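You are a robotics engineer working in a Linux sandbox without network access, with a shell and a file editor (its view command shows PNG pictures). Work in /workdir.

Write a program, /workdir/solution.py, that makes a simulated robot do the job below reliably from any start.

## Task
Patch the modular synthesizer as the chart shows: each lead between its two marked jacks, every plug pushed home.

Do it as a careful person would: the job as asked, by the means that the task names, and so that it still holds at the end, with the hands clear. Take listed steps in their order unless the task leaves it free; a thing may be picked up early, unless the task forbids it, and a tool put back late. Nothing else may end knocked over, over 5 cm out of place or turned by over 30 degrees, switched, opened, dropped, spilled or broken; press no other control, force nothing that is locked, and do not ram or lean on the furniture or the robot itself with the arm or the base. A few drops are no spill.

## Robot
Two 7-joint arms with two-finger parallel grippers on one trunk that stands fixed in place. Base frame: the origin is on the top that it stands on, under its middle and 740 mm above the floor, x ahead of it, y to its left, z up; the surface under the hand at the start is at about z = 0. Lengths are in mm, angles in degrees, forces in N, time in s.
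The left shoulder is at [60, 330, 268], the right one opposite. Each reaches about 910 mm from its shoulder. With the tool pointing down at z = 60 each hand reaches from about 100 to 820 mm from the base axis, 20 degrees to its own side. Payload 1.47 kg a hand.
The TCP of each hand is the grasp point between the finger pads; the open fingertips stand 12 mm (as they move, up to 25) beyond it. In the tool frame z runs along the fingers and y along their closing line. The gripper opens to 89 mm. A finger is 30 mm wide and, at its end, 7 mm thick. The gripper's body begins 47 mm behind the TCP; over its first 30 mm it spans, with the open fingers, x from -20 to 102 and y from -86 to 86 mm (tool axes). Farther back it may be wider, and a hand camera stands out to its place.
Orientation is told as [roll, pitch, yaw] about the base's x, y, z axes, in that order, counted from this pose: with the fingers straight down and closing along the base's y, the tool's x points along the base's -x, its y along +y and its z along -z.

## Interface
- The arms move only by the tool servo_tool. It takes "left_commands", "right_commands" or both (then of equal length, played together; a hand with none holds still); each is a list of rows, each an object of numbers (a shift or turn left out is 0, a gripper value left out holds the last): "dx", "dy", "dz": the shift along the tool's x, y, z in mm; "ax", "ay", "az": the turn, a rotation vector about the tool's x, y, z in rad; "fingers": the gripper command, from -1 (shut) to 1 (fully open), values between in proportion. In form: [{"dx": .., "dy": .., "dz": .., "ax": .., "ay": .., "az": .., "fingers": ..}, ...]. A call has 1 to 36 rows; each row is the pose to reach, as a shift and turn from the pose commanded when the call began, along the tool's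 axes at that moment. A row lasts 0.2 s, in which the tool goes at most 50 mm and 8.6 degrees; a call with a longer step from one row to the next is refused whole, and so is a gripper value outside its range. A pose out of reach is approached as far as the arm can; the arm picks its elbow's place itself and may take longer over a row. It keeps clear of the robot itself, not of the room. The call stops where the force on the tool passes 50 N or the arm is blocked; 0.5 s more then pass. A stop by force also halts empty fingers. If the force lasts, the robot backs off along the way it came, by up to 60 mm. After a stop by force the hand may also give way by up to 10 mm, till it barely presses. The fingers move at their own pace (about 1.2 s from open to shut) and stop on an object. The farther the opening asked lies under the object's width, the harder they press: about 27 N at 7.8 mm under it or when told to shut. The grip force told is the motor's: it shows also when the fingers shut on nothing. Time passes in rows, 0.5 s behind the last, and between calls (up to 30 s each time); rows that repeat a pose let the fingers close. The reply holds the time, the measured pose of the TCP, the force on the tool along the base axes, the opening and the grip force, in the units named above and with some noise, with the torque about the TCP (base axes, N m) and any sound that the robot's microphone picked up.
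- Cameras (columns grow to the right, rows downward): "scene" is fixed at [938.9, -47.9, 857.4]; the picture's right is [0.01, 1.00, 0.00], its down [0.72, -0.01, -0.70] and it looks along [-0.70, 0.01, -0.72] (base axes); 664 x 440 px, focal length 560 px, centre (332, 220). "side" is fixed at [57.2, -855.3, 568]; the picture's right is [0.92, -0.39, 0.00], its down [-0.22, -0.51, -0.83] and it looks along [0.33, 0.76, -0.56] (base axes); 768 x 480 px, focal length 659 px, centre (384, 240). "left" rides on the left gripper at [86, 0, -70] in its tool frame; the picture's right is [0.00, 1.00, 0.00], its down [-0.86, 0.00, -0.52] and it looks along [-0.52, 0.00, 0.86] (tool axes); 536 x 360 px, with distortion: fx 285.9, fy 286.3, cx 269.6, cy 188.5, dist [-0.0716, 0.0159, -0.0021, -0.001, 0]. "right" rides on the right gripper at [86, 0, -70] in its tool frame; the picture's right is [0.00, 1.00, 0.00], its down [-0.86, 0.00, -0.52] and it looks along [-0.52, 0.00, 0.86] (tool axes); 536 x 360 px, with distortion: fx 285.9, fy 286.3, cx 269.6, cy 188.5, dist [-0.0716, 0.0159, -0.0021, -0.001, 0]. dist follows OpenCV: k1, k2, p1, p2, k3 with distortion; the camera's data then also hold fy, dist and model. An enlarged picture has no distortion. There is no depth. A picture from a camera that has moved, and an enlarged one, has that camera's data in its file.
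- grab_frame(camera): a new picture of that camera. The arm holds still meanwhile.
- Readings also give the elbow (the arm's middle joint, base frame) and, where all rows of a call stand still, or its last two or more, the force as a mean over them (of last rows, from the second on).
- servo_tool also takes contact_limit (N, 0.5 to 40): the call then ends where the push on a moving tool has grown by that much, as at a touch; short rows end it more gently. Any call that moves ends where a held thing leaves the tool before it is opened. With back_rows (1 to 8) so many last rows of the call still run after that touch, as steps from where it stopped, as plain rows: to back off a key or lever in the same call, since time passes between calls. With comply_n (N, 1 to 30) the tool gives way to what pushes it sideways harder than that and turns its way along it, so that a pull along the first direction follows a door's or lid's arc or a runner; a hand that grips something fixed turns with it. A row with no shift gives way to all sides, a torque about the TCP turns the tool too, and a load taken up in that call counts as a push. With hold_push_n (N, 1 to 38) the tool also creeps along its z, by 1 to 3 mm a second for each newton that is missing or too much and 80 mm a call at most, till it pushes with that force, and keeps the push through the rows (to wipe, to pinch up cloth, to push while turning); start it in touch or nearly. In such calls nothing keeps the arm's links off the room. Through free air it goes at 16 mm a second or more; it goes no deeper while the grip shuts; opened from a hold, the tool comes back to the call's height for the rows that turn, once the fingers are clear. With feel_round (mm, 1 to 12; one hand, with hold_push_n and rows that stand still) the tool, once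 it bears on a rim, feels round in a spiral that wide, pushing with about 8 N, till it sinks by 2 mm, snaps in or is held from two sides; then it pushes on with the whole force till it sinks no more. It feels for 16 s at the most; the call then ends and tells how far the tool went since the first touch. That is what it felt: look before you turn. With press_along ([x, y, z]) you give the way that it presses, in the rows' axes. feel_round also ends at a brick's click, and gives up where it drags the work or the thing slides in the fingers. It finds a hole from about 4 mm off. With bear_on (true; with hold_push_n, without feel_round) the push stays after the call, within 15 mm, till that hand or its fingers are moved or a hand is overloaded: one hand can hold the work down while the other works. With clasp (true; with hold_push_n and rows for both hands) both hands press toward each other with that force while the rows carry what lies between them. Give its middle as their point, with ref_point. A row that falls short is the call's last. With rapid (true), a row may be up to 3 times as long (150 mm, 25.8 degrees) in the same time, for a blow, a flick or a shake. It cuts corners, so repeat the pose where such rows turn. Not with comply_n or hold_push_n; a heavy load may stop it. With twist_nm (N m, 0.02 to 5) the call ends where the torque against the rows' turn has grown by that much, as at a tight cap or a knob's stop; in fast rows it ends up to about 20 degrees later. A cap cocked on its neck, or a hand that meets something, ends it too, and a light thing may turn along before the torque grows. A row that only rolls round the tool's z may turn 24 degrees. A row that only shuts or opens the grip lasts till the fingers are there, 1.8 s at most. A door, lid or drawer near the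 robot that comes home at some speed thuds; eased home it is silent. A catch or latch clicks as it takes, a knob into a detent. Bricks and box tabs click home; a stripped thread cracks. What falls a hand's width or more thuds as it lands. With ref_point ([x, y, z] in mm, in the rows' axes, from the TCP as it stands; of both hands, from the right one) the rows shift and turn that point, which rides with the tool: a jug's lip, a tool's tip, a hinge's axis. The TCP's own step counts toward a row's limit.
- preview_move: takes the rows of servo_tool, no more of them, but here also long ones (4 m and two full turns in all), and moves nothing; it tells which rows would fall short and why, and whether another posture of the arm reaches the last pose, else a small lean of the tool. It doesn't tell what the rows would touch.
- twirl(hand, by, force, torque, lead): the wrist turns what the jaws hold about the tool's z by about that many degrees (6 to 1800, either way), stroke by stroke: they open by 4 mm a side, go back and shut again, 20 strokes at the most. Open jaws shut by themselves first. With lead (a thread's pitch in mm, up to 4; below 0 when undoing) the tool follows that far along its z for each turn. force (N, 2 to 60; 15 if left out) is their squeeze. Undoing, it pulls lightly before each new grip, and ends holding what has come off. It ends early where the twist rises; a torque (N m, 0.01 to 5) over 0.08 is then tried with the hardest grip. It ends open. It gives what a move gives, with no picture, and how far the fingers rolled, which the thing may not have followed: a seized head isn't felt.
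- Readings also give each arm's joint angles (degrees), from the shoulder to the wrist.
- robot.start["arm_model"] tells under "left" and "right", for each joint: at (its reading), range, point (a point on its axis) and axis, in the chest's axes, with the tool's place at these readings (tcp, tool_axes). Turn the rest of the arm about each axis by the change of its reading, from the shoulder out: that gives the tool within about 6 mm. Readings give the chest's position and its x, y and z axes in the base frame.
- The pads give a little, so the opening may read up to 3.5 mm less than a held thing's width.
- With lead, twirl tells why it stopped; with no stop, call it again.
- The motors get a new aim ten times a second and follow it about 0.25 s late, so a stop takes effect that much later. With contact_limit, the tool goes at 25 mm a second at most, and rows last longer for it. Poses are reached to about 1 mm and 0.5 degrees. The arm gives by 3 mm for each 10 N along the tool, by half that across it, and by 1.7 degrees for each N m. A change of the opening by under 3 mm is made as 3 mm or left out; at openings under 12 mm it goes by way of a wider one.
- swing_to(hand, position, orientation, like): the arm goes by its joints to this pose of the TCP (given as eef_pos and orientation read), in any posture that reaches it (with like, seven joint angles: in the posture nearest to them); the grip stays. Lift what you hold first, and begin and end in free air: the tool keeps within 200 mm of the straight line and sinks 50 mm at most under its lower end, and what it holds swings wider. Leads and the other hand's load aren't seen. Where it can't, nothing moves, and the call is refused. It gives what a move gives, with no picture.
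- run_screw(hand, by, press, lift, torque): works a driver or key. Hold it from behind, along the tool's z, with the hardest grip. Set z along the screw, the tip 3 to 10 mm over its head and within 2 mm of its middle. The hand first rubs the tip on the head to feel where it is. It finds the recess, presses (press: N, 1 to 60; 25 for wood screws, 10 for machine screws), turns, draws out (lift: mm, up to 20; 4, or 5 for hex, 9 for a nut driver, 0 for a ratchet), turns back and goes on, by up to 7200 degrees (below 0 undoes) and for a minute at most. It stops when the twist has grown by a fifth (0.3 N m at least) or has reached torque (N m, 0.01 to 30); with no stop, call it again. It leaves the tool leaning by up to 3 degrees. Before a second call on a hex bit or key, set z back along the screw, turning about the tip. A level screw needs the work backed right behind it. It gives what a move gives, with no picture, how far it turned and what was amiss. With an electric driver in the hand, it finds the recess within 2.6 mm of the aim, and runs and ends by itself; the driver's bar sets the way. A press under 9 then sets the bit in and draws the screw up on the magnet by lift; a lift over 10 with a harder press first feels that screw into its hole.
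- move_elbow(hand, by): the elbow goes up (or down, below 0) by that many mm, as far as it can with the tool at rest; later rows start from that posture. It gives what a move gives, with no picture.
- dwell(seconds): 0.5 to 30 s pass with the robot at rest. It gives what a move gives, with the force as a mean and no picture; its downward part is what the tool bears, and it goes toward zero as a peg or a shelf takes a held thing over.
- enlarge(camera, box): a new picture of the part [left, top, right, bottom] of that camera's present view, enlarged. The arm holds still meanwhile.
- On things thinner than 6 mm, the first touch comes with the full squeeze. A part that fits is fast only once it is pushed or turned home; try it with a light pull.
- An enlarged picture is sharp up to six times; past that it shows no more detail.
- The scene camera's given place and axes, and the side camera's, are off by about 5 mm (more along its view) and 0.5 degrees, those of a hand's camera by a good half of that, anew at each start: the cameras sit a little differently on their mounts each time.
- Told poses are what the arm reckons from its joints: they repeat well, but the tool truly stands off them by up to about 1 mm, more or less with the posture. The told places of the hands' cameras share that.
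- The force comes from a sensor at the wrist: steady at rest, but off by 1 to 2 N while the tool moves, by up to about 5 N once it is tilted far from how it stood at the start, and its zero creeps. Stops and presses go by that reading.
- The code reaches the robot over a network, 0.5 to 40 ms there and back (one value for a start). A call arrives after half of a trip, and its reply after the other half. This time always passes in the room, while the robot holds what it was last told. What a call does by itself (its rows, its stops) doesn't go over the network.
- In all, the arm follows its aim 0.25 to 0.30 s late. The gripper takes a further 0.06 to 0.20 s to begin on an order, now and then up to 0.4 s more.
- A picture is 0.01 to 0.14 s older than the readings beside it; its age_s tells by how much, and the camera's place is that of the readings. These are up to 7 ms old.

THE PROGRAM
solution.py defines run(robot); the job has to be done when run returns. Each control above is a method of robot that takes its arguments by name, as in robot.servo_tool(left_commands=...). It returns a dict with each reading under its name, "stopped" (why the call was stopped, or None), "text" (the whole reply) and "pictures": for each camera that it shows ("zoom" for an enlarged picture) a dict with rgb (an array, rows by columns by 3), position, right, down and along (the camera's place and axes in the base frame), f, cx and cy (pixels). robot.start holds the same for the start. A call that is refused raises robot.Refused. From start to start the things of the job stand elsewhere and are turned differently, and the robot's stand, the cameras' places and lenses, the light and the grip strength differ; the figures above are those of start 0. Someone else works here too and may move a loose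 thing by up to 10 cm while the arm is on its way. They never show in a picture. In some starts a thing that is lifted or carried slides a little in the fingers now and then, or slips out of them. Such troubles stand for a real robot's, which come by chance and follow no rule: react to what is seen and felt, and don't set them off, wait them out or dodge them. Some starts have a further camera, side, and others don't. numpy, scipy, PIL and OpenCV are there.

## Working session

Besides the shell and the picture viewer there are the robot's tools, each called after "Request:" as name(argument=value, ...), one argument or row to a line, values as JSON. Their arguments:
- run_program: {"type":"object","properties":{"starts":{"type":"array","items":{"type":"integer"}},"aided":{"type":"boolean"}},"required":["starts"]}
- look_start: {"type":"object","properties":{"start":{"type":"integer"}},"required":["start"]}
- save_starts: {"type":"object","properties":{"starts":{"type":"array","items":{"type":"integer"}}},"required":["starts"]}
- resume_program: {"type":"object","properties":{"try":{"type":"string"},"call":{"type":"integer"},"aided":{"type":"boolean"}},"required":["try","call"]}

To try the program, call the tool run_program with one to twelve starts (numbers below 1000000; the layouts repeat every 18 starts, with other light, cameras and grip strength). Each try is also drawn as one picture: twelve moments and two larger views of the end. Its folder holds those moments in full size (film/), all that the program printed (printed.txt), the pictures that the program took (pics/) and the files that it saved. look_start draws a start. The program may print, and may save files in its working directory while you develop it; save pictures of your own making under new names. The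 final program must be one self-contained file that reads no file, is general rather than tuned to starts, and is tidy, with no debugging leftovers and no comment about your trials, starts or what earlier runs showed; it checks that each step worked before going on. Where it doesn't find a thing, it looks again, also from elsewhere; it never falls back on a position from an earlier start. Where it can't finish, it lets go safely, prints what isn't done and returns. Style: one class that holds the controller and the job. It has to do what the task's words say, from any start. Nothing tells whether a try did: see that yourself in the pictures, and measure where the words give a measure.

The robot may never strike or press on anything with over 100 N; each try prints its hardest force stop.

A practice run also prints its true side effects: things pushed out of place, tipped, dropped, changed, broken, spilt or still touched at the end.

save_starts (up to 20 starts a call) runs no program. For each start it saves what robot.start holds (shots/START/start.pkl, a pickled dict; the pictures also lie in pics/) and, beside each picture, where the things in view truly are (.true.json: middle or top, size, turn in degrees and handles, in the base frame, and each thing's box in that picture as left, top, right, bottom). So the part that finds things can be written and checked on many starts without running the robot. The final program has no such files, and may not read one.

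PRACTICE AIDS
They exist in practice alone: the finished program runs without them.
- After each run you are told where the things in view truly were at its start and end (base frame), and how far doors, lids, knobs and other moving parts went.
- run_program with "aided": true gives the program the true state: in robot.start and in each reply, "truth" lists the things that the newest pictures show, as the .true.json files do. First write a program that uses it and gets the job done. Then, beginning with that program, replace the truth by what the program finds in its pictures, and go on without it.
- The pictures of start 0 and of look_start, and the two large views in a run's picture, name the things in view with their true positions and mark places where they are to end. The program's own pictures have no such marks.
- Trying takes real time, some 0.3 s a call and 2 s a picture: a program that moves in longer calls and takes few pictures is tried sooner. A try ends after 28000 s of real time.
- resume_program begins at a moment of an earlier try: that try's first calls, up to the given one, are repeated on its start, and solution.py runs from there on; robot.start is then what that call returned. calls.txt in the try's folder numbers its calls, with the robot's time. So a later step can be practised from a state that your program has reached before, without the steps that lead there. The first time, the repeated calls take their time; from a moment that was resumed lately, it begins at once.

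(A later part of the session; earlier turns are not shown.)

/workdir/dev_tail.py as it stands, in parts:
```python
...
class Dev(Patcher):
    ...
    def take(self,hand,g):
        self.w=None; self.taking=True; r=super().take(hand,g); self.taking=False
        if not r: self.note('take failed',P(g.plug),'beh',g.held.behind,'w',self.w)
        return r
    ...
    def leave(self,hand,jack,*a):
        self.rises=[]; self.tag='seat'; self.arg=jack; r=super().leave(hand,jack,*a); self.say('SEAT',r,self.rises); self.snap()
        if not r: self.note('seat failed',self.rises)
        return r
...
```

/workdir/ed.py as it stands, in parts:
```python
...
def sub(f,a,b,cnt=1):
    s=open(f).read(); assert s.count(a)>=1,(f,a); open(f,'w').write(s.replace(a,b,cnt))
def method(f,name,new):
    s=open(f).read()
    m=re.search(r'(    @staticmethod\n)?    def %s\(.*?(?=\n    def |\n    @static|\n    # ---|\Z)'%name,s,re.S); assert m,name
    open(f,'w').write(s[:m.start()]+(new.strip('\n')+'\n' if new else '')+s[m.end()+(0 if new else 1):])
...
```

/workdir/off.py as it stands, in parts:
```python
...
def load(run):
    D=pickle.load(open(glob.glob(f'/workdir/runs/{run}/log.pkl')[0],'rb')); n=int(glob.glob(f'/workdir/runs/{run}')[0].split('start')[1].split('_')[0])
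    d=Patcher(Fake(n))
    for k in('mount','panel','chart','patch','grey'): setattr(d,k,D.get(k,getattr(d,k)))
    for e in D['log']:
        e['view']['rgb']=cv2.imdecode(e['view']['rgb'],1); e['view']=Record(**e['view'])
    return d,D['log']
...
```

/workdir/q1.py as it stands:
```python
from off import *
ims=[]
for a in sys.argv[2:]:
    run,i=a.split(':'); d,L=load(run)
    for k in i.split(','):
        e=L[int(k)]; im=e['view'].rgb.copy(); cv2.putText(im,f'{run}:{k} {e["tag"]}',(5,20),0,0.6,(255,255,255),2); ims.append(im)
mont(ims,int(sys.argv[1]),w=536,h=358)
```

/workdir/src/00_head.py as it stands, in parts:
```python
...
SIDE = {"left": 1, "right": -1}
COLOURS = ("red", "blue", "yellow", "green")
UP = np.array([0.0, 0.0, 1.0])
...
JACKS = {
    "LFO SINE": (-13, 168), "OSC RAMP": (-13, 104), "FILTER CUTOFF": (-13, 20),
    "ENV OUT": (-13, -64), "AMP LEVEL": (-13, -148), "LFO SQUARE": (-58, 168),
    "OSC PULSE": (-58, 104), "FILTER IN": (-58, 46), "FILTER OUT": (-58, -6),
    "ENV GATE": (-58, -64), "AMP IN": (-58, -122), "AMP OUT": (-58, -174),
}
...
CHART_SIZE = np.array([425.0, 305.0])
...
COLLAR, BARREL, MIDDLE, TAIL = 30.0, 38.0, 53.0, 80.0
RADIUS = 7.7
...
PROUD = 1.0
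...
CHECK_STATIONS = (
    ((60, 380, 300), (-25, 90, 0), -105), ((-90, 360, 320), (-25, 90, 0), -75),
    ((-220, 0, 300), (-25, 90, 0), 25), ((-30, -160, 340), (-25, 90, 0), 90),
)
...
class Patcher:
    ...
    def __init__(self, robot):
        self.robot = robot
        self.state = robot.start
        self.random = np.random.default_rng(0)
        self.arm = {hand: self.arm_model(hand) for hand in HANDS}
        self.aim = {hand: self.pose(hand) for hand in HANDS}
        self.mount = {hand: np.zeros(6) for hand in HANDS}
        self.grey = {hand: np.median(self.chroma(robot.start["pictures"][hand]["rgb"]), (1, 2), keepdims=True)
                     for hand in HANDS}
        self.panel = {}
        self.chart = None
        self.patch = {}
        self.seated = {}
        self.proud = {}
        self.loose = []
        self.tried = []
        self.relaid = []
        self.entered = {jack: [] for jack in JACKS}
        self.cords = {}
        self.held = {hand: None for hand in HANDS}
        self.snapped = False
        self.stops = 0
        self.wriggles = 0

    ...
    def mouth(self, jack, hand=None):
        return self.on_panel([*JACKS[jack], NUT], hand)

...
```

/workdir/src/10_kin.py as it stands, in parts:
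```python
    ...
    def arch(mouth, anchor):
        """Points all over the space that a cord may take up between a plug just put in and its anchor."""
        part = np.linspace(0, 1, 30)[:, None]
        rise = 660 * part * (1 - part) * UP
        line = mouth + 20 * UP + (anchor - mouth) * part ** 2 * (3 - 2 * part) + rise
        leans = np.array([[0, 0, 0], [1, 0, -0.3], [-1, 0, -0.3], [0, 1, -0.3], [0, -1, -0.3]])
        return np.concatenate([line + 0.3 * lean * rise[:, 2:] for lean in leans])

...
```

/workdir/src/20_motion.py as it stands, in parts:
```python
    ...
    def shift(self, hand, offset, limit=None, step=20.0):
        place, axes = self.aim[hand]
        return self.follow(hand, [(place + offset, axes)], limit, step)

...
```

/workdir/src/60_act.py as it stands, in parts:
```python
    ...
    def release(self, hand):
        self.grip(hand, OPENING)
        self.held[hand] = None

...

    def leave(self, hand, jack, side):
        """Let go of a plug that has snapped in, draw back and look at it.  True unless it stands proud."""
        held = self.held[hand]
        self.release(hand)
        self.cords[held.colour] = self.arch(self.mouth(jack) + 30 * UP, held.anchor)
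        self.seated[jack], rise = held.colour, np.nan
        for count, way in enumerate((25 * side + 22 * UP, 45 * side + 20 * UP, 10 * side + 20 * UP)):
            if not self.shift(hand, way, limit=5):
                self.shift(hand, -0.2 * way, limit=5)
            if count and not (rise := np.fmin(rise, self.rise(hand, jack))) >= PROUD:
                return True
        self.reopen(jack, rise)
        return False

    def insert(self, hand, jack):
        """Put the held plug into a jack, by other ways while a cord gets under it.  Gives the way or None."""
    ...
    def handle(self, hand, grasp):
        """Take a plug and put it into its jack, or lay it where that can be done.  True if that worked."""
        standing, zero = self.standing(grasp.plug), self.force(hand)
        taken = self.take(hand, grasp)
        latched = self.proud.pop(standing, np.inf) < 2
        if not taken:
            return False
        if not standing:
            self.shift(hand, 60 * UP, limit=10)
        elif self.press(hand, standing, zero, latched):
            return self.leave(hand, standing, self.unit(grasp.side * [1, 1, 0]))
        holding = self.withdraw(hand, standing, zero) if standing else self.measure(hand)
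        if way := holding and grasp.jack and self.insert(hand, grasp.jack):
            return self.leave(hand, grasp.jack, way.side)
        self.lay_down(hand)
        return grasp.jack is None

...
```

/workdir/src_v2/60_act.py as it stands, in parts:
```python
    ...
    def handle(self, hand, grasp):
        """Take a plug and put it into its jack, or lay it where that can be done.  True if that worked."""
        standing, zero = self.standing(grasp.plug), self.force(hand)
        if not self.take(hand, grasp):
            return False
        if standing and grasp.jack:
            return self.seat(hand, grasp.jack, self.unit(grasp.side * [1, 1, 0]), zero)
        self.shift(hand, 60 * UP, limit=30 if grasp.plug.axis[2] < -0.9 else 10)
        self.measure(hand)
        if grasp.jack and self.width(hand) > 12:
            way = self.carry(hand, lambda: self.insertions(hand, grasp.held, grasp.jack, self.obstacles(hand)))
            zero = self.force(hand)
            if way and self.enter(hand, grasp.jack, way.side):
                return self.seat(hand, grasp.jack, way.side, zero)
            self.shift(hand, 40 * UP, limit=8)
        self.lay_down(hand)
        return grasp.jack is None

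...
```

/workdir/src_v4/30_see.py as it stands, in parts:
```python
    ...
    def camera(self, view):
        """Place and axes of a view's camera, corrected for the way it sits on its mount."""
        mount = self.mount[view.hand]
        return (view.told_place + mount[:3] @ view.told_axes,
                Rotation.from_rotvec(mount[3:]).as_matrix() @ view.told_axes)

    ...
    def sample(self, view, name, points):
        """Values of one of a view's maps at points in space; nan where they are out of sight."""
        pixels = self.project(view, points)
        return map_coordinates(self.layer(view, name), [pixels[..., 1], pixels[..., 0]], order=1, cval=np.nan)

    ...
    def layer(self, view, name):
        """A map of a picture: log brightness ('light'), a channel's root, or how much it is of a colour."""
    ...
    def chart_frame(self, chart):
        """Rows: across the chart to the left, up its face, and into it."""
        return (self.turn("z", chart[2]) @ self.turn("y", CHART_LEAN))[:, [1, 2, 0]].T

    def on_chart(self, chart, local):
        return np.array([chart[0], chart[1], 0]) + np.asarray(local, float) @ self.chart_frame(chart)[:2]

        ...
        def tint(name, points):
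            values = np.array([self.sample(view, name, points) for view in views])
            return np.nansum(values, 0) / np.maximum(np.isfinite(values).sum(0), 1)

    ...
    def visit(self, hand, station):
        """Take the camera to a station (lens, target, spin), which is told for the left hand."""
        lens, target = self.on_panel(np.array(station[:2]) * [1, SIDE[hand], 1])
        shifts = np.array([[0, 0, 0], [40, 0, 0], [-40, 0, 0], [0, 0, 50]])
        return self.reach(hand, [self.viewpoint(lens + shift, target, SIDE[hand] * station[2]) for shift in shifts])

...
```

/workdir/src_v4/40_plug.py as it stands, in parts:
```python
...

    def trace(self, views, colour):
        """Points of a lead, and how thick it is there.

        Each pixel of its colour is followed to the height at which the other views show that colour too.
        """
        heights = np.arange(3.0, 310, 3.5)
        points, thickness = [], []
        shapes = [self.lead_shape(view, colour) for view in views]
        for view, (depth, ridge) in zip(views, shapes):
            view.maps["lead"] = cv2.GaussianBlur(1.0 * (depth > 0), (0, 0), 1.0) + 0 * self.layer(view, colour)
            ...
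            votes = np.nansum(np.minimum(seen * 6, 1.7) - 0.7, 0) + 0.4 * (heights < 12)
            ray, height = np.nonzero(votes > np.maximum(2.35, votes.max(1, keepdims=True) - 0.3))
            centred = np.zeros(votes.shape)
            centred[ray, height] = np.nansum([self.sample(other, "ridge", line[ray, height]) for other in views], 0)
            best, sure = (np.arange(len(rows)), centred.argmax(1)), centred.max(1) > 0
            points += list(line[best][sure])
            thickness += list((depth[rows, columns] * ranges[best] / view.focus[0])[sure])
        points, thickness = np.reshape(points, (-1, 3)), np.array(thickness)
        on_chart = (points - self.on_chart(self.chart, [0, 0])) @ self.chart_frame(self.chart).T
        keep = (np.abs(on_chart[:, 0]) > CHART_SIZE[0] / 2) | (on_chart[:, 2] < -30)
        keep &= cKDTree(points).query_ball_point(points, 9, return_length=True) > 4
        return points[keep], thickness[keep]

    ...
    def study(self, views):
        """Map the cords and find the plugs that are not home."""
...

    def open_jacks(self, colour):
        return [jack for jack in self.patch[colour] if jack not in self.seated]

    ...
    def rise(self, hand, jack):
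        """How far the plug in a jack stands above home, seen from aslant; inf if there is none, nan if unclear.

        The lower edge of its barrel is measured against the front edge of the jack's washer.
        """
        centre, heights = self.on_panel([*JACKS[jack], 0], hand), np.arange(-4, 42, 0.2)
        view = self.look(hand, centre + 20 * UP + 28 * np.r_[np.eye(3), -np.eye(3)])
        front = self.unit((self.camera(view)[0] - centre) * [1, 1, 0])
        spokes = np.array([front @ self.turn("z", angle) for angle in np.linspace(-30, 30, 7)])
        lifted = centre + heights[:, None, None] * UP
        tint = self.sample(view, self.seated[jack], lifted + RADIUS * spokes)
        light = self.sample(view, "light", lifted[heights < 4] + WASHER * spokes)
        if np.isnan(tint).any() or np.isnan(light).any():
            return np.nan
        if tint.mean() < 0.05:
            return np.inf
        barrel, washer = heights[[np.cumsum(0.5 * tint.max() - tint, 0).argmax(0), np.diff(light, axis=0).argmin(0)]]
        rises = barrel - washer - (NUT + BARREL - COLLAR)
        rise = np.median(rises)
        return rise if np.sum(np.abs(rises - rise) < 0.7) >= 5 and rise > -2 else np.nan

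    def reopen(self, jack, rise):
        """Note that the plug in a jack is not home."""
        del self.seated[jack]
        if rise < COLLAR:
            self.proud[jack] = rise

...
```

```bash
cd /workdir; cp -r src src_v5; cat ed.py; cat > e5.py <<'E'
from ed import *
sub(G,'''        tint = self.sample(view, self.seated[jack], lifted + RADIUS * spokes)
''','''        tint = np.minimum(self.sample(view, self.colour(jack), lifted + RADIUS * spokes), 0.5)
''')
sub(G,'if tint.mean() < 0.05:','if tint.mean() < 0.03:')
s=open(G).read()
i=s.index('    def reopen(')
s=s[:i]+'''    def conclude(self, jack, rises):
        """Note how high the plug in a jack stands, if two views agree on it."""
        rises = np.sort(np.minimum(rises, COLLAR))
        for rise in rises[:-1][np.diff(rises) < 2][:1]:
            self.seated.pop(jack, None)
            self.proud.pop(jack, None)
            if rise < PROUD:
                self.seated[jack] = self.colour(jack)
            elif rise < COLLAR:
                self.proud[jack] = rise

    def check(self, hand):
        """Look from the side at the marked jacks on the hand's half of the panel, to see which plugs are home."""
        rises = {jack: [] for jacks in self.patch.values() for jack in jacks if SIDE[hand] * JACKS[jack][1] > 0}
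        for station in CHECK_STATIONS:
            if rises and self.visit(hand, station):
                rises = {jack: [*seen, self.rise(hand, jack)] for jack, seen in rises.items()}
                rises = {jack: seen for jack, seen in rises.items() if not (jack in self.seated and seen[-1] < PROUD)}
        for jack, seen in rises.items():
            self.conclude(jack, seen)
'''
open(G,'w').write(s)
sub(G,'''    def open_jacks(self, colour):
''','''    def colour(self, jack):
        return next(colour for colour, jacks in self.patch.items() if jack in jacks)

    def open_jacks(self, colour):
''')
method(A,'leave','''    def leave(self, hand, jack, side):
        """Let go of a plug that has snapped in, draw back and look at it.  True unless it stands proud."""
        held, rises = self.held[hand], []
        self.release(hand)
        self.cords[held.colour] = self.arch(self.mouth(jack) + 30 * UP, held.anchor)
        self.seated[jack] = held.colour
        for count, way in enumerate((25 * side + 22 * UP, 45 * side + 20 * UP, 10 * side + 20 * UP)):
            if not self.shift(hand, way, limit=5):
                self.shift(hand, -0.2 * way, limit=5)
            rises.append(self.rise(hand, jack) if count else np.nan)
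            if count and not rises[-1] >= PROUD:
                return True
        self.conclude(jack, rises)
        return jack in self.seated
''')
sub(A,'''        taken = self.take(hand, grasp)
        latched = self.proud.pop(standing, np.inf) < 2
        if not taken:
            return False
''','''        if not self.take(hand, grasp):
            return False
        latched = self.proud.pop(standing, np.inf) < 2
''')
sub(G,'''        on_chart = (points - self.on_chart(self.chart, [0, 0])) @ self.chart_frame(self.chart).T
        keep = (np.abs(on_chart[:, 0]) > CHART_SIZE[0] / 2) | (on_chart[:, 2] < -30)
        keep &= cKDTree(points).query_ball_point(points, 9, return_length=True) > 4
''','''        keep = cKDTree(points).query_ball_point(points, 9, return_length=True) > 4
''')
sub(G,'''    def trace(self, views, colour):
''','''    def blank_chart(self, view):
        """Leave out the part of a view that shows the chart, whose marks have the colours of the leads."""
        frame, shape = self.chart_frame(self.chart), view.rgb.shape[:2]
        lens = (self.camera(view)[0] - self.on_chart(self.chart, [0, CHART_SIZE[1] / 2])) @ frame.T
        rays = self.rays(view, np.indices(shape)[::-1].reshape(2, -1).T) @ frame.T
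        spots = lens[:2] - lens[2] * rays[:, :2] / np.maximum(rays[:, 2:], 1e-6)
        for colour in COLOURS:
            self.layer(view, colour)[(np.abs(spots) < CHART_SIZE / 2).all(1).reshape(shape)] = np.nan

    def trace(self, views, colour):
''')
sub(G,'''        self.loose = []
        stubs''','''        self.loose = []
        for view in views:
            self.blank_chart(view)
        stubs''')
E
python e5.py; diff -r src src_v5 | head -5
cat > s2.py <<'E'
import sys,glob,pickle,os
import off
from off import *
ns={}; exec(''.join(open(f).read() for f in sorted(glob.glob('/workdir/src_v5/[0-8]*.py'))),ns)
def P(p): return '%s(%d %d %d) %.2f'%(p.colour[0],*p.tip,p.score)
for run in sys.argv[1:]:
    d,L=load(run); o=ns['Patcher'](d.robot)
    for k in('mount','panel','chart','patch','grey'): setattr(o,k,getattr(d,k))
    groups=[];cur=[]
    for e in L:
        if e['tag']=='survey' and e['view'].dist is not None and (not cur or cur[-1]['view'].hand==e['view'].hand) and len(cur)<6: cur.append(e)
        else:
            if len(cur)>=3: groups.append(cur)
            cur=[e] if e['tag']=='survey' and e['view'].dist is not None else []
    for g in groups:
        res=[]
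        for x in (o,d):
            x.seated=g[0]['seated']; x.random=np.random.default_rng(0)
            for e in g: e['view'].maps={}
            x.study([e['view'] for e in g]); res.append((list(x.loose),{c:len(v) for c,v in x.cords.items()}))
        for e in g: e['view'].maps={}
        only=lambda a,b:[P(p) for p in a if not any(q.colour==p.colour and np.linalg.norm(p.tip-q.tip)<12 for q in b)]
        print(run[9:],g[0]['n'],len(res[0][0]),'old only',only(res[0][0],res[1][0]),'new only',only(res[1][0],res[0][0]),list(res[0][1].values()),list(res[1][1].values()),flush=True)
E
(python s2.py 027_start137 027_start134 027_start141 > v/o1.txt 2>&1 & python s2.py 027_start133 027_start132 027_start138 > v/o2.txt 2>&1; wait); cat v/o1.txt v/o2.txt
```

```text
import re
def sub(f,a,b,cnt=1):
    s=open(f).read(); assert s.count(a)>=1,(f,a); open(f,'w').write(s.replace(a,b,cnt))
def method(f,name,new):
    s=open(f).read()
    m=re.search(r'(    @staticmethod\n)?    def %s\(.*?(?=\n    def |\n    @static|\n    # ---|\Z)'%name,s,re.S); assert m,name
    open(f,'w').write(s[:m.start()]+(new.strip('\n')+'\n' if new else '')+s[m.end()+(0 if new else 1):])
H,K,M,S,G,P,A=['src/%s.py'%n for n in('00_head','10_kin','20_motion','30_see','40_plug','50_plan','60_act')]
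diff -r src/40_plug.py src_v5/40_plug.py
12,20d11
<     def blank_chart(self, view):
<         """Leave out the part of a view that shows the chart, whose marks have the colours of the leads."""
<         frame, shape = self.chart_frame(self.chart), view.rgb.shape[:2]
137 38 7 old only ['y(475 203 117) 0.65'] new only [] [809, 724, 1, 781] [809, 724, 0, 781]
137 92 6 old only ['y(466 181 120) 0.66'] new only [] [816, 662, 5, 794] [816, 662, 0, 794]
137 159 5 old only ['y(467 187 121) 0.67'] new only [] [807, 608, 1, 804] [807, 608, 0, 804]
137 225 4 old only ['y(468 183 116) 0.62'] new only [] [813, 573, 3, 799] [813, 573, 0, 799]
137 305 3 old only ['y(463 189 120) 0.61'] new only [] [773, 542, 5, 812] [773, 542, 0, 812]
137 331 3 old only ['y(473 218 113) 0.61'] new only [] [803, 544, 3, 816] [803, 544, 0, 816]
137 357 3 old only ['y(469 191 117) 0.64'] new only [] [767, 534, 3, 778] [767, 534, 0, 778]
137 384 3 old only ['y(470 213 110) 0.64'] new only [] [754, 535, 1, 786] [754, 535, 0, 786]
137 409 4 old only [] new only [] [713, 438, 886, 919] [702, 435, 883, 914]
137 472 3 old only [] new only [] [710, 424, 894, 910] [701, 420, 890, 910]
137 538 2 old only [] new only [] [706, 436, 868, 662] [694, 433, 865, 662]
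137 603 1 old only [] new only [] [738, 424, 893, 639] [728, 421, 879, 639]
134 39 5 old only [] new only [] [784, 699, 232, 0] [784, 699, 232, 0]
134 92 4 old only [] new only [] [780, 709, 236, 0] [780, 709, 236, 0]
134 164 3 old only [] new only [] [821, 621, 290, 0] [821, 621, 288, 0]
134 230 2 old only ['y(240 -213 42) 0.66'] new only [] [826, 605, 207, 0] [809, 605, 207, 0]
134 275 2 old only [] new only [] [808, 620, 266, 0] [806, 620, 265, 0]
134 509 1 old only [] new only [] [737, 596, 244, 0] [737, 596, 244, 0]
134 642 2 old only ['y(480 193 118) 0.63'] new only [] [638, 479, 280, 0] [638, 479, 277, 0]
134 666 1 old only [] new only [] [644, 492, 282, 0] [644, 492, 280, 0]
134 680 4 old only [] new only [] [649, 455, 900, 818] [626, 444, 905, 818]
134 737 3 old only [] new only [] [645, 485, 920, 902] [625, 474, 920, 914]
134 826 2 old only [] new only [] [600, 498, 913, 629] [588, 489, 911, 457]
134 892 1 old only [] new only [] [643, 448, 856, 636] [620, 437, 859, 462]
141 40 6 old only [] new only [] [817, 709, 0, 455] [818, 709, 0, 455]
141 99 4 old only [] new only [] [706, 772, 0, 480] [707, 772, 0, 480]
141 162 3 old only [] new only [] [667, 575, 0, 447] [672, 575, 0, 447]
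141 212 3 old only [] new only [] [696, 590, 0, 443] [706, 590, 0, 443]
141 285 3 old only [] new only [] [780, 592, 0, 468] [785, 592, 0, 468]
141 348 3 old only [] new only [] [823, 602, 0, 448] [823, 602, 0, 448]
141 456 2 old only [] new only [] [626, 435, 0, 463] [626, 435, 0, 463]
141 470 4 old only [] new only [] [752, 607, 887, 825] [752, 607, 886, 822]
141 531 3 old only [] new only [] [716, 612, 765, 852] [716, 612, 771, 852]
141 596 2 old only [] new only [] [720, 634, 758, 733] [720, 634, 754, 699]
141 654 1 old only [] new only [] [707, 604, 1048, 718] [707, 604, 1048, 648]
133 40 6 old only ['y(190 -348 -29) 0.61', 'g(304 -328 -30) 0.79'] new only ['y(175 -348 -19) 0.61', 'g(291 -324 -23) 0.79'] [708, 252, 305, 42] [708, 252, 305, 42]
133 94 5 old only ['y(306 -279 57) 0.63', 'g(289 -322 -22) 0.79'] new only ['g(304 -332 -29) 0.77'] [652, 654, 314, 49] [652, 654, 314, 49]
133 165 4 old only [] new only [] [726, 390, 341, 46] [726, 390, 341, 46]
133 252 3 old only ['y(188 -353 -32) 0.68'] new only [] [817, 505, 344, 44] [817, 456, 344, 44]
133 318 2 old only [] new only ['y(324 -345 34) 0.62'] [702, 516, 305, 39] [702, 458, 305, 39]
133 333 4 old only [] new only [] [441, 494, 948, 813] [441, 484, 944, 813]
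133 460 3 old only [] new only [] [452, 522, 1026, 852] [452, 518, 1026, 852]
133 506 3 old only [] new only [] [431, 502, 848, 821] [431, 498, 845, 821]
133 543 3 old only [] new only [] [426, 503, 915, 829] [426, 499, 913, 829]
133 583 3 old only [] new only [] [451, 538, 874, 899] [451, 538, 871, 899]
133 652 2 old only [] new only [] [441, 526, 666, 842] [441, 524, 668, 842]
133 745 1 old only [] new only [] [445, 265, 682, 851] [449, 252, 683, 845]
133 790 1 old only [] new only [] [454, 278, 644, 856] [454, 272, 645, 755]
132 40 6 old only [] new only [] [731, 529, 0, 839] [731, 529, 0, 839]
132 94 6 old only ['y(463 104 102) 0.64'] new only [] [722, 626, 4, 829] [722, 626, 0, 829]
132 159 5 old only ['y(463 112 107) 0.64'] new only [] [769, 637, 3, 826] [769, 637, 0, 826]
132 226 3 old only [] new only [] [842, 573, 4, 824] [843, 573, 0, 824]
132 265 3 old only [] new only [] [830, 592, 11, 843] [842, 592, 0, 843]
132 310 3 old only ['r(231 193 22) 0.70'] new only ['r(235 194 8) 0.72'] [835, 596, 4, 803] [840, 596, 0, 803]
132 346 3 old only [] new only [] [854, 594, 6, 842] [870, 594, 0, 842]
132 403 4 old only ['y(459 110 108) 0.64'] new only [] [880, 606, 2, 839] [886, 606, 0, 839]
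132 527 2 old only [] new only [] [507, 502, 3, 835] [507, 502, 0, 835]
132 548 2 old only [] new only [] [525, 478, 0, 834] [525, 478, 0, 834]
132 563 4 old only [] new only [] [391, 501, 935, 1004] [395, 501, 927, 1004]
132 627 3 old only [] new only [] [373, 578, 965, 806] [381, 578, 954, 806]
132 697 2 old only [] new only [] [382, 530, 1018, 629] [386, 530, 1008, 629]
132 774 1 old only [] new only [] [372, 554, 1021, 601] [376, 554, 1016, 601]
138 40 6 old only [] new only [] [671, 772, 0, 167] [670, 772, 0, 167]
138 93 5 old only ['g(274 -436 -26) 0.74'] new only ['g(248 -407 7) 0.69'] [791, 777, 0, 158] [788, 789, 0, 158]
138 155 4 old only ['g(264 -430 -21) 0.71'] new only ['g(276 -434 -25) 0.73'] [820, 673, 0, 148] [819, 673, 0, 148]
138 224 3 old only ['g(273 -435 -27) 0.79'] new only ['g(247 -408 7) 0.70'] [782, 671, 0, 177] [779, 671, 0, 177]
138 275 3 old only [] new only [] [752, 654, 0, 175] [754, 654, 0, 175]
138 353 2 old only ['g(248 -408 7) 0.71'] new only ['g(271 -436 -23) 0.79'] [743, 693, 0, 185] [751, 694, 0, 185]
138 368 4 old only [] new only [] [586, 539, 895, 795] [586, 539, 889, 793]
138 468 3 old only [] new only [] [593, 520, 936, 686] [593, 520, 930, 686]
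138 536 2 old only [] new only [] [599, 527, 824, 564] [599, 527, 814, 564]
138 598 1 old only [] new only [] [594, 545, 956, 563] [594, 545, 951, 563]
138 640 1 old only [] new only [] [594, 537, 851, 616] [594, 537, 846, 616]
```

```bash
cd /workdir; cat > e6.py <<'E'
from ed import *
sub(G,'''        keep = cKDTree(points).query_ball_point(points, 9, return_length=True) > 4
''','''        on_chart = (points - self.on_chart(self.chart, [0, 0])) @ self.chart_frame(self.chart).T
        keep = (np.abs(on_chart[:, 0]) > CHART_SIZE[0] / 2) | (on_chart[:, 2] < -30)
        keep &= cKDTree(points).query_ball_point(points, 9, return_length=True) > 4
''')
sub(G,'''        self.loose = []
        for view in views:
''','''        self.loose = []
        traces = {colour: self.trace(views, colour) for colour in COLOURS}
        for view in views:
''')
sub(G,'''        for colour in COLOURS:
            points, thickness = self.trace(views, colour)
''','''        for colour, (points, thickness) in traces.items():
''')
E
python e6.py; (python s2.py 027_start137 027_start141 > v/o1.txt 2>&1 & python s2.py 027_start134 027_start132 > v/o2.txt 2>&1; wait); cat v/o1.txt v/o2.txt | grep -v "only \[\] new only \[\]"; grep -n "!!" runs/027_start134/trace.txt runs/027_start132/trace.txt runs/027_start133/trace.txt | cut -c1-170
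```

```text
137 38 7 old only ['y(475 203 117) 0.65'] new only [] [809, 724, 1, 781] [809, 724, 1, 781]
137 92 6 old only ['y(466 181 120) 0.66'] new only [] [816, 662, 5, 794] [816, 662, 5, 794]
137 159 5 old only ['y(467 187 121) 0.67'] new only [] [807, 608, 1, 804] [807, 608, 1, 804]
137 225 4 old only ['y(468 183 116) 0.62'] new only [] [813, 573, 3, 799] [813, 573, 3, 799]
137 305 3 old only ['y(463 189 120) 0.61'] new only [] [773, 542, 5, 812] [773, 542, 5, 812]
137 331 3 old only ['y(473 218 113) 0.61'] new only [] [803, 544, 3, 816] [803, 544, 3, 816]
137 357 3 old only ['y(469 191 117) 0.64'] new only [] [767, 534, 3, 778] [767, 534, 3, 778]
137 384 3 old only ['y(470 213 110) 0.64'] new only [] [754, 535, 1, 786] [754, 535, 1, 786]
134 230 2 old only ['y(240 -213 42) 0.66'] new only [] [826, 605, 207, 0] [826, 605, 207, 0]
134 642 2 old only ['y(480 193 118) 0.63'] new only [] [638, 479, 280, 0] [638, 479, 280, 0]
132 94 6 old only ['y(463 104 102) 0.64'] new only [] [722, 626, 4, 829] [722, 626, 4, 829]
132 159 5 old only ['y(463 112 107) 0.64'] new only [] [769, 637, 3, 826] [769, 637, 3, 826]
132 346 3 old only ['r(233 190 33) 0.69'] new only ['r(236 190 16) 0.75'] [854, 594, 6, 842] [854, 594, 6, 842]
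132 403 4 old only ['y(459 110 108) 0.64'] new only [] [880, 606, 2, 839] [880, 606, 2, 839]
runs/027_start134/trace.txt:44:[c251 347s p55] !! lay red -43
runs/027_start134/trace.txt:60:[c334 477s p66] !! blocked FILTER IN 32
runs/027_start134/trace.txt:68:[c373 527s p69] !! blocked FILTER IN 32
runs/027_start134/trace.txt:78:[c420 583s p73] !! blocked FILTER IN 32
runs/027_start134/trace.txt:94:[c468 641s p80] !! blocked FILTER IN 32
runs/027_start134/trace.txt:97:[c482 657s p81] !! lay red 0
runs/027_start134/trace.txt:114:[c565 795s p95] !! slip FILTER IN 32
runs/027_start134/trace.txt:116:[c575 805s p95] !! slip FILTER IN 32
runs/027_start134/trace.txt:118:[c584 814s p95] !! slip FILTER IN 32
runs/027_start134/trace.txt:131:[c656 908s p106] !! approach failed y(483 194 116) az200 el60 s0.63
runs/027_start134/trace.txt:162:[c806 1126s p136] !! wriggle
runs/027_start134/trace.txt:167:[c817 1144s p136] !! wriggle
runs/027_start132/trace.txt:44:[c255 348s p55] !! take failed r(235 196 1) az174 el-12 s1.00 beh 107.0 w 14.0
runs/027_start132/trace.txt:49:[c300 425s p63] !! take failed r(235 197 2) az174 el-12 s1.00 beh 123.0 w 13.6
runs/027_start132/trace.txt:53:[c335 485s p70] !! take failed r(232 191 22) az175 el-6 s0.72 beh 107.0 w 12.0
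runs/027_start132/trace.txt:60:[c378 561s p77] !! lay red 123.0
runs/027_start132/trace.txt:78:[c466 700s p91] !! blocked FILTER IN 32
runs/027_start132/trace.txt:86:[c495 737s p95] !! unseen
runs/027_start132/trace.txt:98:[c541 796s p103] !! approach failed y(468 95 90) az246 el27 s0.63
runs/027_start133/trace.txt:67:[c377 518s p78] !! blocked AMP IN 32
runs/027_start133/trace.txt:75:[c409 558s p81] !! blocked AMP IN 32
runs/027_start133/trace.txt:89:[c483 660s p91] !! lay yellow 43.0
runs/027_start133/trace.txt:98:[c528 747s p98] !! lay yellow -33
runs/027_start133/trace.txt:108:[c567 809s p107] !! lay yellow 0
runs/027_start133/trace.txt:138:[c714 1021s p131] !! wriggle
runs/027_start133/trace.txt:144:[c725 1037s p131] !! wriggle
runs/027_start133/trace.txt:148:[c735 1052s p131] !! wriggle
runs/027_start133/trace.txt:154:[c767 1104s p138] !! lay green -43
```

```bash
cd /workdir; sed -n 48,128p runs/027_start134/trace.txt | cut -c1-260; python q1.py 4 027_start134:65,66,68,69,72,73,79,80,93,94,95,96
```

```text
[c285 400s p61] SURVEY left r(268 411 8) az131 el0 s0.99; y(149 -230 8) az174 el0 s0.67
[c286 400s p61] PLAN r(268 411 8) az131 el0 s0.99 -> FILTER IN slant 54 behind 0 side [0.1 0.1 1. ] J(10 -2 -3 145 -20 70 148) cost -12.3 nos 0 4s
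[c295 421s p62]  inspect r(269 410 2) az130 el-8 s0.85
[c296 421s p62] PLAN r(269 410 2) az130 el-8 s1.00 -> FILTER IN slant 45 behind 0 side [0.1 0.3 0.9] J(8 3 -5 139 -18 74 136) cost -13.3 nos 0 1s
[c300 426s p63]  inspect r(269 410 2) az130 el-9 s0.85
[c303 429s p64]  inspect r(269 409 2) az130 el-9 s0.84
[c304 432s p64]   touch lower take (314 365 33) (-0 0 1)
[c308 437s p65]  measure True [31.6 -0.8 63.2] slant 45.3 s0.87 w 16.8 F (-0 -0 0)
[c320 464s p66]  measure True [32.3 -2.5 64. ] slant 45.5 s0.82 w 16.8 F (1 1 2)
[c320 464s p66] CARRY 264 (52 10 11 120 -24 91 -26) snag 0
[c323 469s p66] ENTER FILTER IN True tries 1 side 264 (-0 -0 0 0) cost 0.2
[c334 477s p66] SLIDE 33.0 blocked  7.8/4 10.4/6 12.0/12 15.7/12 17.0/16 18.2/24 19.0/27 20.8/28 21.9/28 23.1/29 26.1/26 26.1/32
[c334 477s p66] !! blocked FILTER IN 32
[c345 487s p66] SLIDE 0   22.5/1 20.1/-2 17.1/-3 12.2/0 9.1/-1 5.0/0 1.6/0 -1.4/0
[c348 494s p67]  measure True [30.6 -1.4 58.8] slant 45.6 s0.79 w 15.6 F (0 1 -0)
[c359 508s p68]  measure True [30.4 -1.2 59.1] slant 47.3 s0.81 w 15.6 F (1 1 0)
[c359 508s p68] CARRY 216 (65 -5 22 140 -36 77 -40) snag 0
[c362 515s p69]  measure True [30.2 -1.  59.5] slant 47.4 s0.82 w 15.6 F (-0 -1 3)
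[c364 520s p69] ENTER FILTER IN True tries 1 side 216 (-69 -50 24 18) cost 1.6
[c373 527s p69] SLIDE 33.0 blocked  8.8/1 10.4/5 13.2/7 16.7/7 17.4/15 19.0/20 22.5/19 24.4/21 25.5/24 25.9/27
[c373 527s p69] !! blocked FILTER IN 32
[c384 536s p69] SLIDE 0   22.2/0 21.8/-8 20.0/-14 17.2/-14 9.8/-4 4.6/0 1.6/0 -1.9/1
[c387 543s p70]  measure True [34.1 -1.2 60.8] slant 49.0 s0.81 w 15.6 F (1 1 -0)
[c398 557s p71]  measure True [34.2 -1.2 60.7] slant 49.0 s0.82 w 15.1 F (1 0 0)
[c398 557s p71] CARRY 216 (63 -29 22 162 -34 74 -47) snag 0
[c401 564s p72]  measure True [34.4 -0.4 60.8] slant 49.3 s0.85 w 15.1 F (0 2 1)
[c403 568s p72]   touch shift enter (275 92 117) (1 0 1)
[c405 569s p73]  measure True [34.7 -0.3 60.3] slant 49.3 s0.71 w 15.1 F (2 1 1)
[c407 573s p73] ENTER FILTER IN True tries 2 side 216 (-50 69 18 -24) cost 3.0
[c420 583s p73] SLIDE 33.0 blocked  8.5/0 10.3/8 12.2/12 12.2/20 12.3/29 18.2/15 19.1/22 20.1/25 20.7/29 21.2/30 25.2/22 27.3/23 28.0/27 28.4/32
[c420 583s p73] !! blocked FILTER IN 32
[c431 592s p73] SLIDE 0   23.0/1 22.4/-6 20.8/-15 17.6/-16 10.3/-4 4.8/0 1.6/0 -1.5/0
[c434 599s p74]  measure True [39.6 -0.7 60.2] slant 51.6 s0.82 w 15.1 F (1 0 0)
[c439 607s p75]  measure True [39.4 -0.5 60. ] slant 51.3 s0.85 w 15.1 F (1 1 1)
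[c439 607s p75] CARRY 192 (54 -9 24 147 -60 59 -51) snag 0
[c442 614s p76]  measure True [39.5 -0.2 60.3] slant 51.1 s0.81 w 15.1 F (1 0 1)
[c444 617s p76]   touch shift enter (272 101 127) (1 0 3)
[c446 618s p77]  measure True [39.3  0.1 60.6] slant 50.2 s0.69 w 15.1 F (1 1 1)
[c448 622s p77]   touch shift enter (272 102 120) (1 1 1)
[c450 622s p78]  measure True [39.  -0.4 60.6] slant 50.2 s0.75 w 15.1 F (1 1 0)
[c452 626s p78]   touch shift enter (274 102 121) (1 0 1)
[c454 626s p79]  measure True [38.9 -0.2 60.7] slant 50.1 s0.78 w 15.1 F (1 0 0)
[c456 630s p79]   touch shift enter (273 100 121) (1 1 0)
[c458 630s p80]  measure True [38.8 -0.1 60.7] slant 50.1 s0.73 w 15.1 F (1 1 0)
[c460 634s p80] ENTER FILTER IN True tries 5 side 192 (18 -83 -6 29) cost 3.0
[c468 641s p80] SLIDE 33.0 blocked  8.0/2 10.6/5 14.1/6 16.9/7 18.5/13 19.2/20 23.6/15 25.0/22 25.6/26
[c468 641s p80] !! blocked FILTER IN 32
[c479 650s p80] SLIDE 0   21.0/0 20.7/-10 19.8/-14 17.7/-17 9.4/-4 3.3/1 0.7/0 -3.4/0
[c482 657s p81]  measure True [43.3 -0.8 63.6] slant 51.9 s0.84 w 15.1 F (1 0 0)
[c482 657s p81] !! lay red 0
[c493 680s p82]  measure True [42.9  0.8 63.3] slant 51.3 s0.81 w 15.6 F (0 0 1)
[c493 680s p82] CARRY 0 (4 8 10 137 -39 63 145) snag 0
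[c495 684s p82]   touch shift let_go (420 356 42) (-0 -3 2)
[c519 719s p88] SURVEY left r(453 338 18) az33 el2 s0.73
[c520 719s p88] PLAN r(453 338 18) az33 el2 s0.73 -> None slant 110 behind 0 side [-0. -0.  1.] J(2 0 -4 137 10 58 24) cost 8.9 nos 0 4s
[c525 732s p89]  inspect r(441 335 1) az39 el-32 s0.66
[c526 732s p89] PLAN r(441 335 1) az39 el-32 s1.00 -> FILTER IN slant 36 behind 0 side [0.4 0.3 0.8] J(7 -15 -3 158 -39 25 77) cost -6.4 nos 0 3s
[c530 740s p90]  inspect r(441 334 1) az39 el-32 s0.77
[c533 744s p91]  inspect r(440 334 1) az39 el-33 s0.79
[c535 746s p92]  inspect r(440 334 1) az39 el-32 s0.76
[c538 750s p93]  measure True [23.7  0.9 67.3] slant 36.0 s0.85 w 16.3 F (0 1 0)
[c550 773s p94]  measure True [24.4 -0.2 67.1] slant 36.6 s0.77 w 16.3 F (-0 0 0)
[c550 773s p94] CARRY 336 (44 16 8 108 14 89 24) snag 0
[c553 782s p95]  measure True [24.3  0.1 67.6] slant 37.6 s0.80 w 16.3 F (-2 -1 1)
[c555 787s p95] ENTER FILTER IN True tries 1 side 336 (-51 -114 12 27) cost 7.7
[c565 795s p95] SLIDE 33.0   8.5/3 10.0/7 11.6/12 14.8/14 15.7/21 17.6/23 17.6/29 18.7/30 18.9/31 19.5/32 19.5/33
[c565 795s p95] !! slip FILTER IN 32
[c575 805s p95] SLIDE 33.0   18.1/1 19.2/17 19.8/24 20.3/28 20.8/31 20.8/31 21.3/34
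[c575 805s p95] !! slip FILTER IN 32
[c584 814s p95] SLIDE 33.0   18.9/1 19.8/19 20.6/25 21.7/29 21.9/30 22.2/33
[c584 814s p95] !! slip FILTER IN 32
[c596 826s p95] SLIDE 0   19.9/4 19.8/2 19.8/-6 18.7/-13 14.5/-8 8.1/0 4.5/0 1.0/0 -2.7/0
[c599 832s p96]  measure True [26.1 -0.1 65. ] slant 40.4 s0.83 w 15.1 F (-1 0 -0)
[c611 848s p97]  measure True [26.5  0.7 64.7] slant 40.6 s0.81 w 15.1 F (-0 -0 0)
[c611 848s p97] CARRY 84 (2 -31 -15 161 34 66 54) snag 0
[c614 856s p98]  measure True [26.3  0.3 64.8] slant 40.1 s0.72 w 15.1 F (-1 0 1)
[c616 861s p98] ENTER FILTER IN True tries 1 side 84 (13 124 -3 -30) cost 6.1
[c625 868s p98] SLIDE 33.0  snap 9.2/1 11.0/4 13.8/6 17.4/7 18.6/11 19.9/18 22.2/18 25.4/18 27.9/18 ['heard: snap'] 30.4/20
[c627 870s p98] BOTTOM 30.4/20 30.5/24 30.5/29
[c632 876s p99] SEAT True ['FILTER IN 0.1']
[c652 902s p105] SURVEY left y(150 -233 8) az176 el0 s0.66; y(483 194 116) az200 el60 s0.63
```

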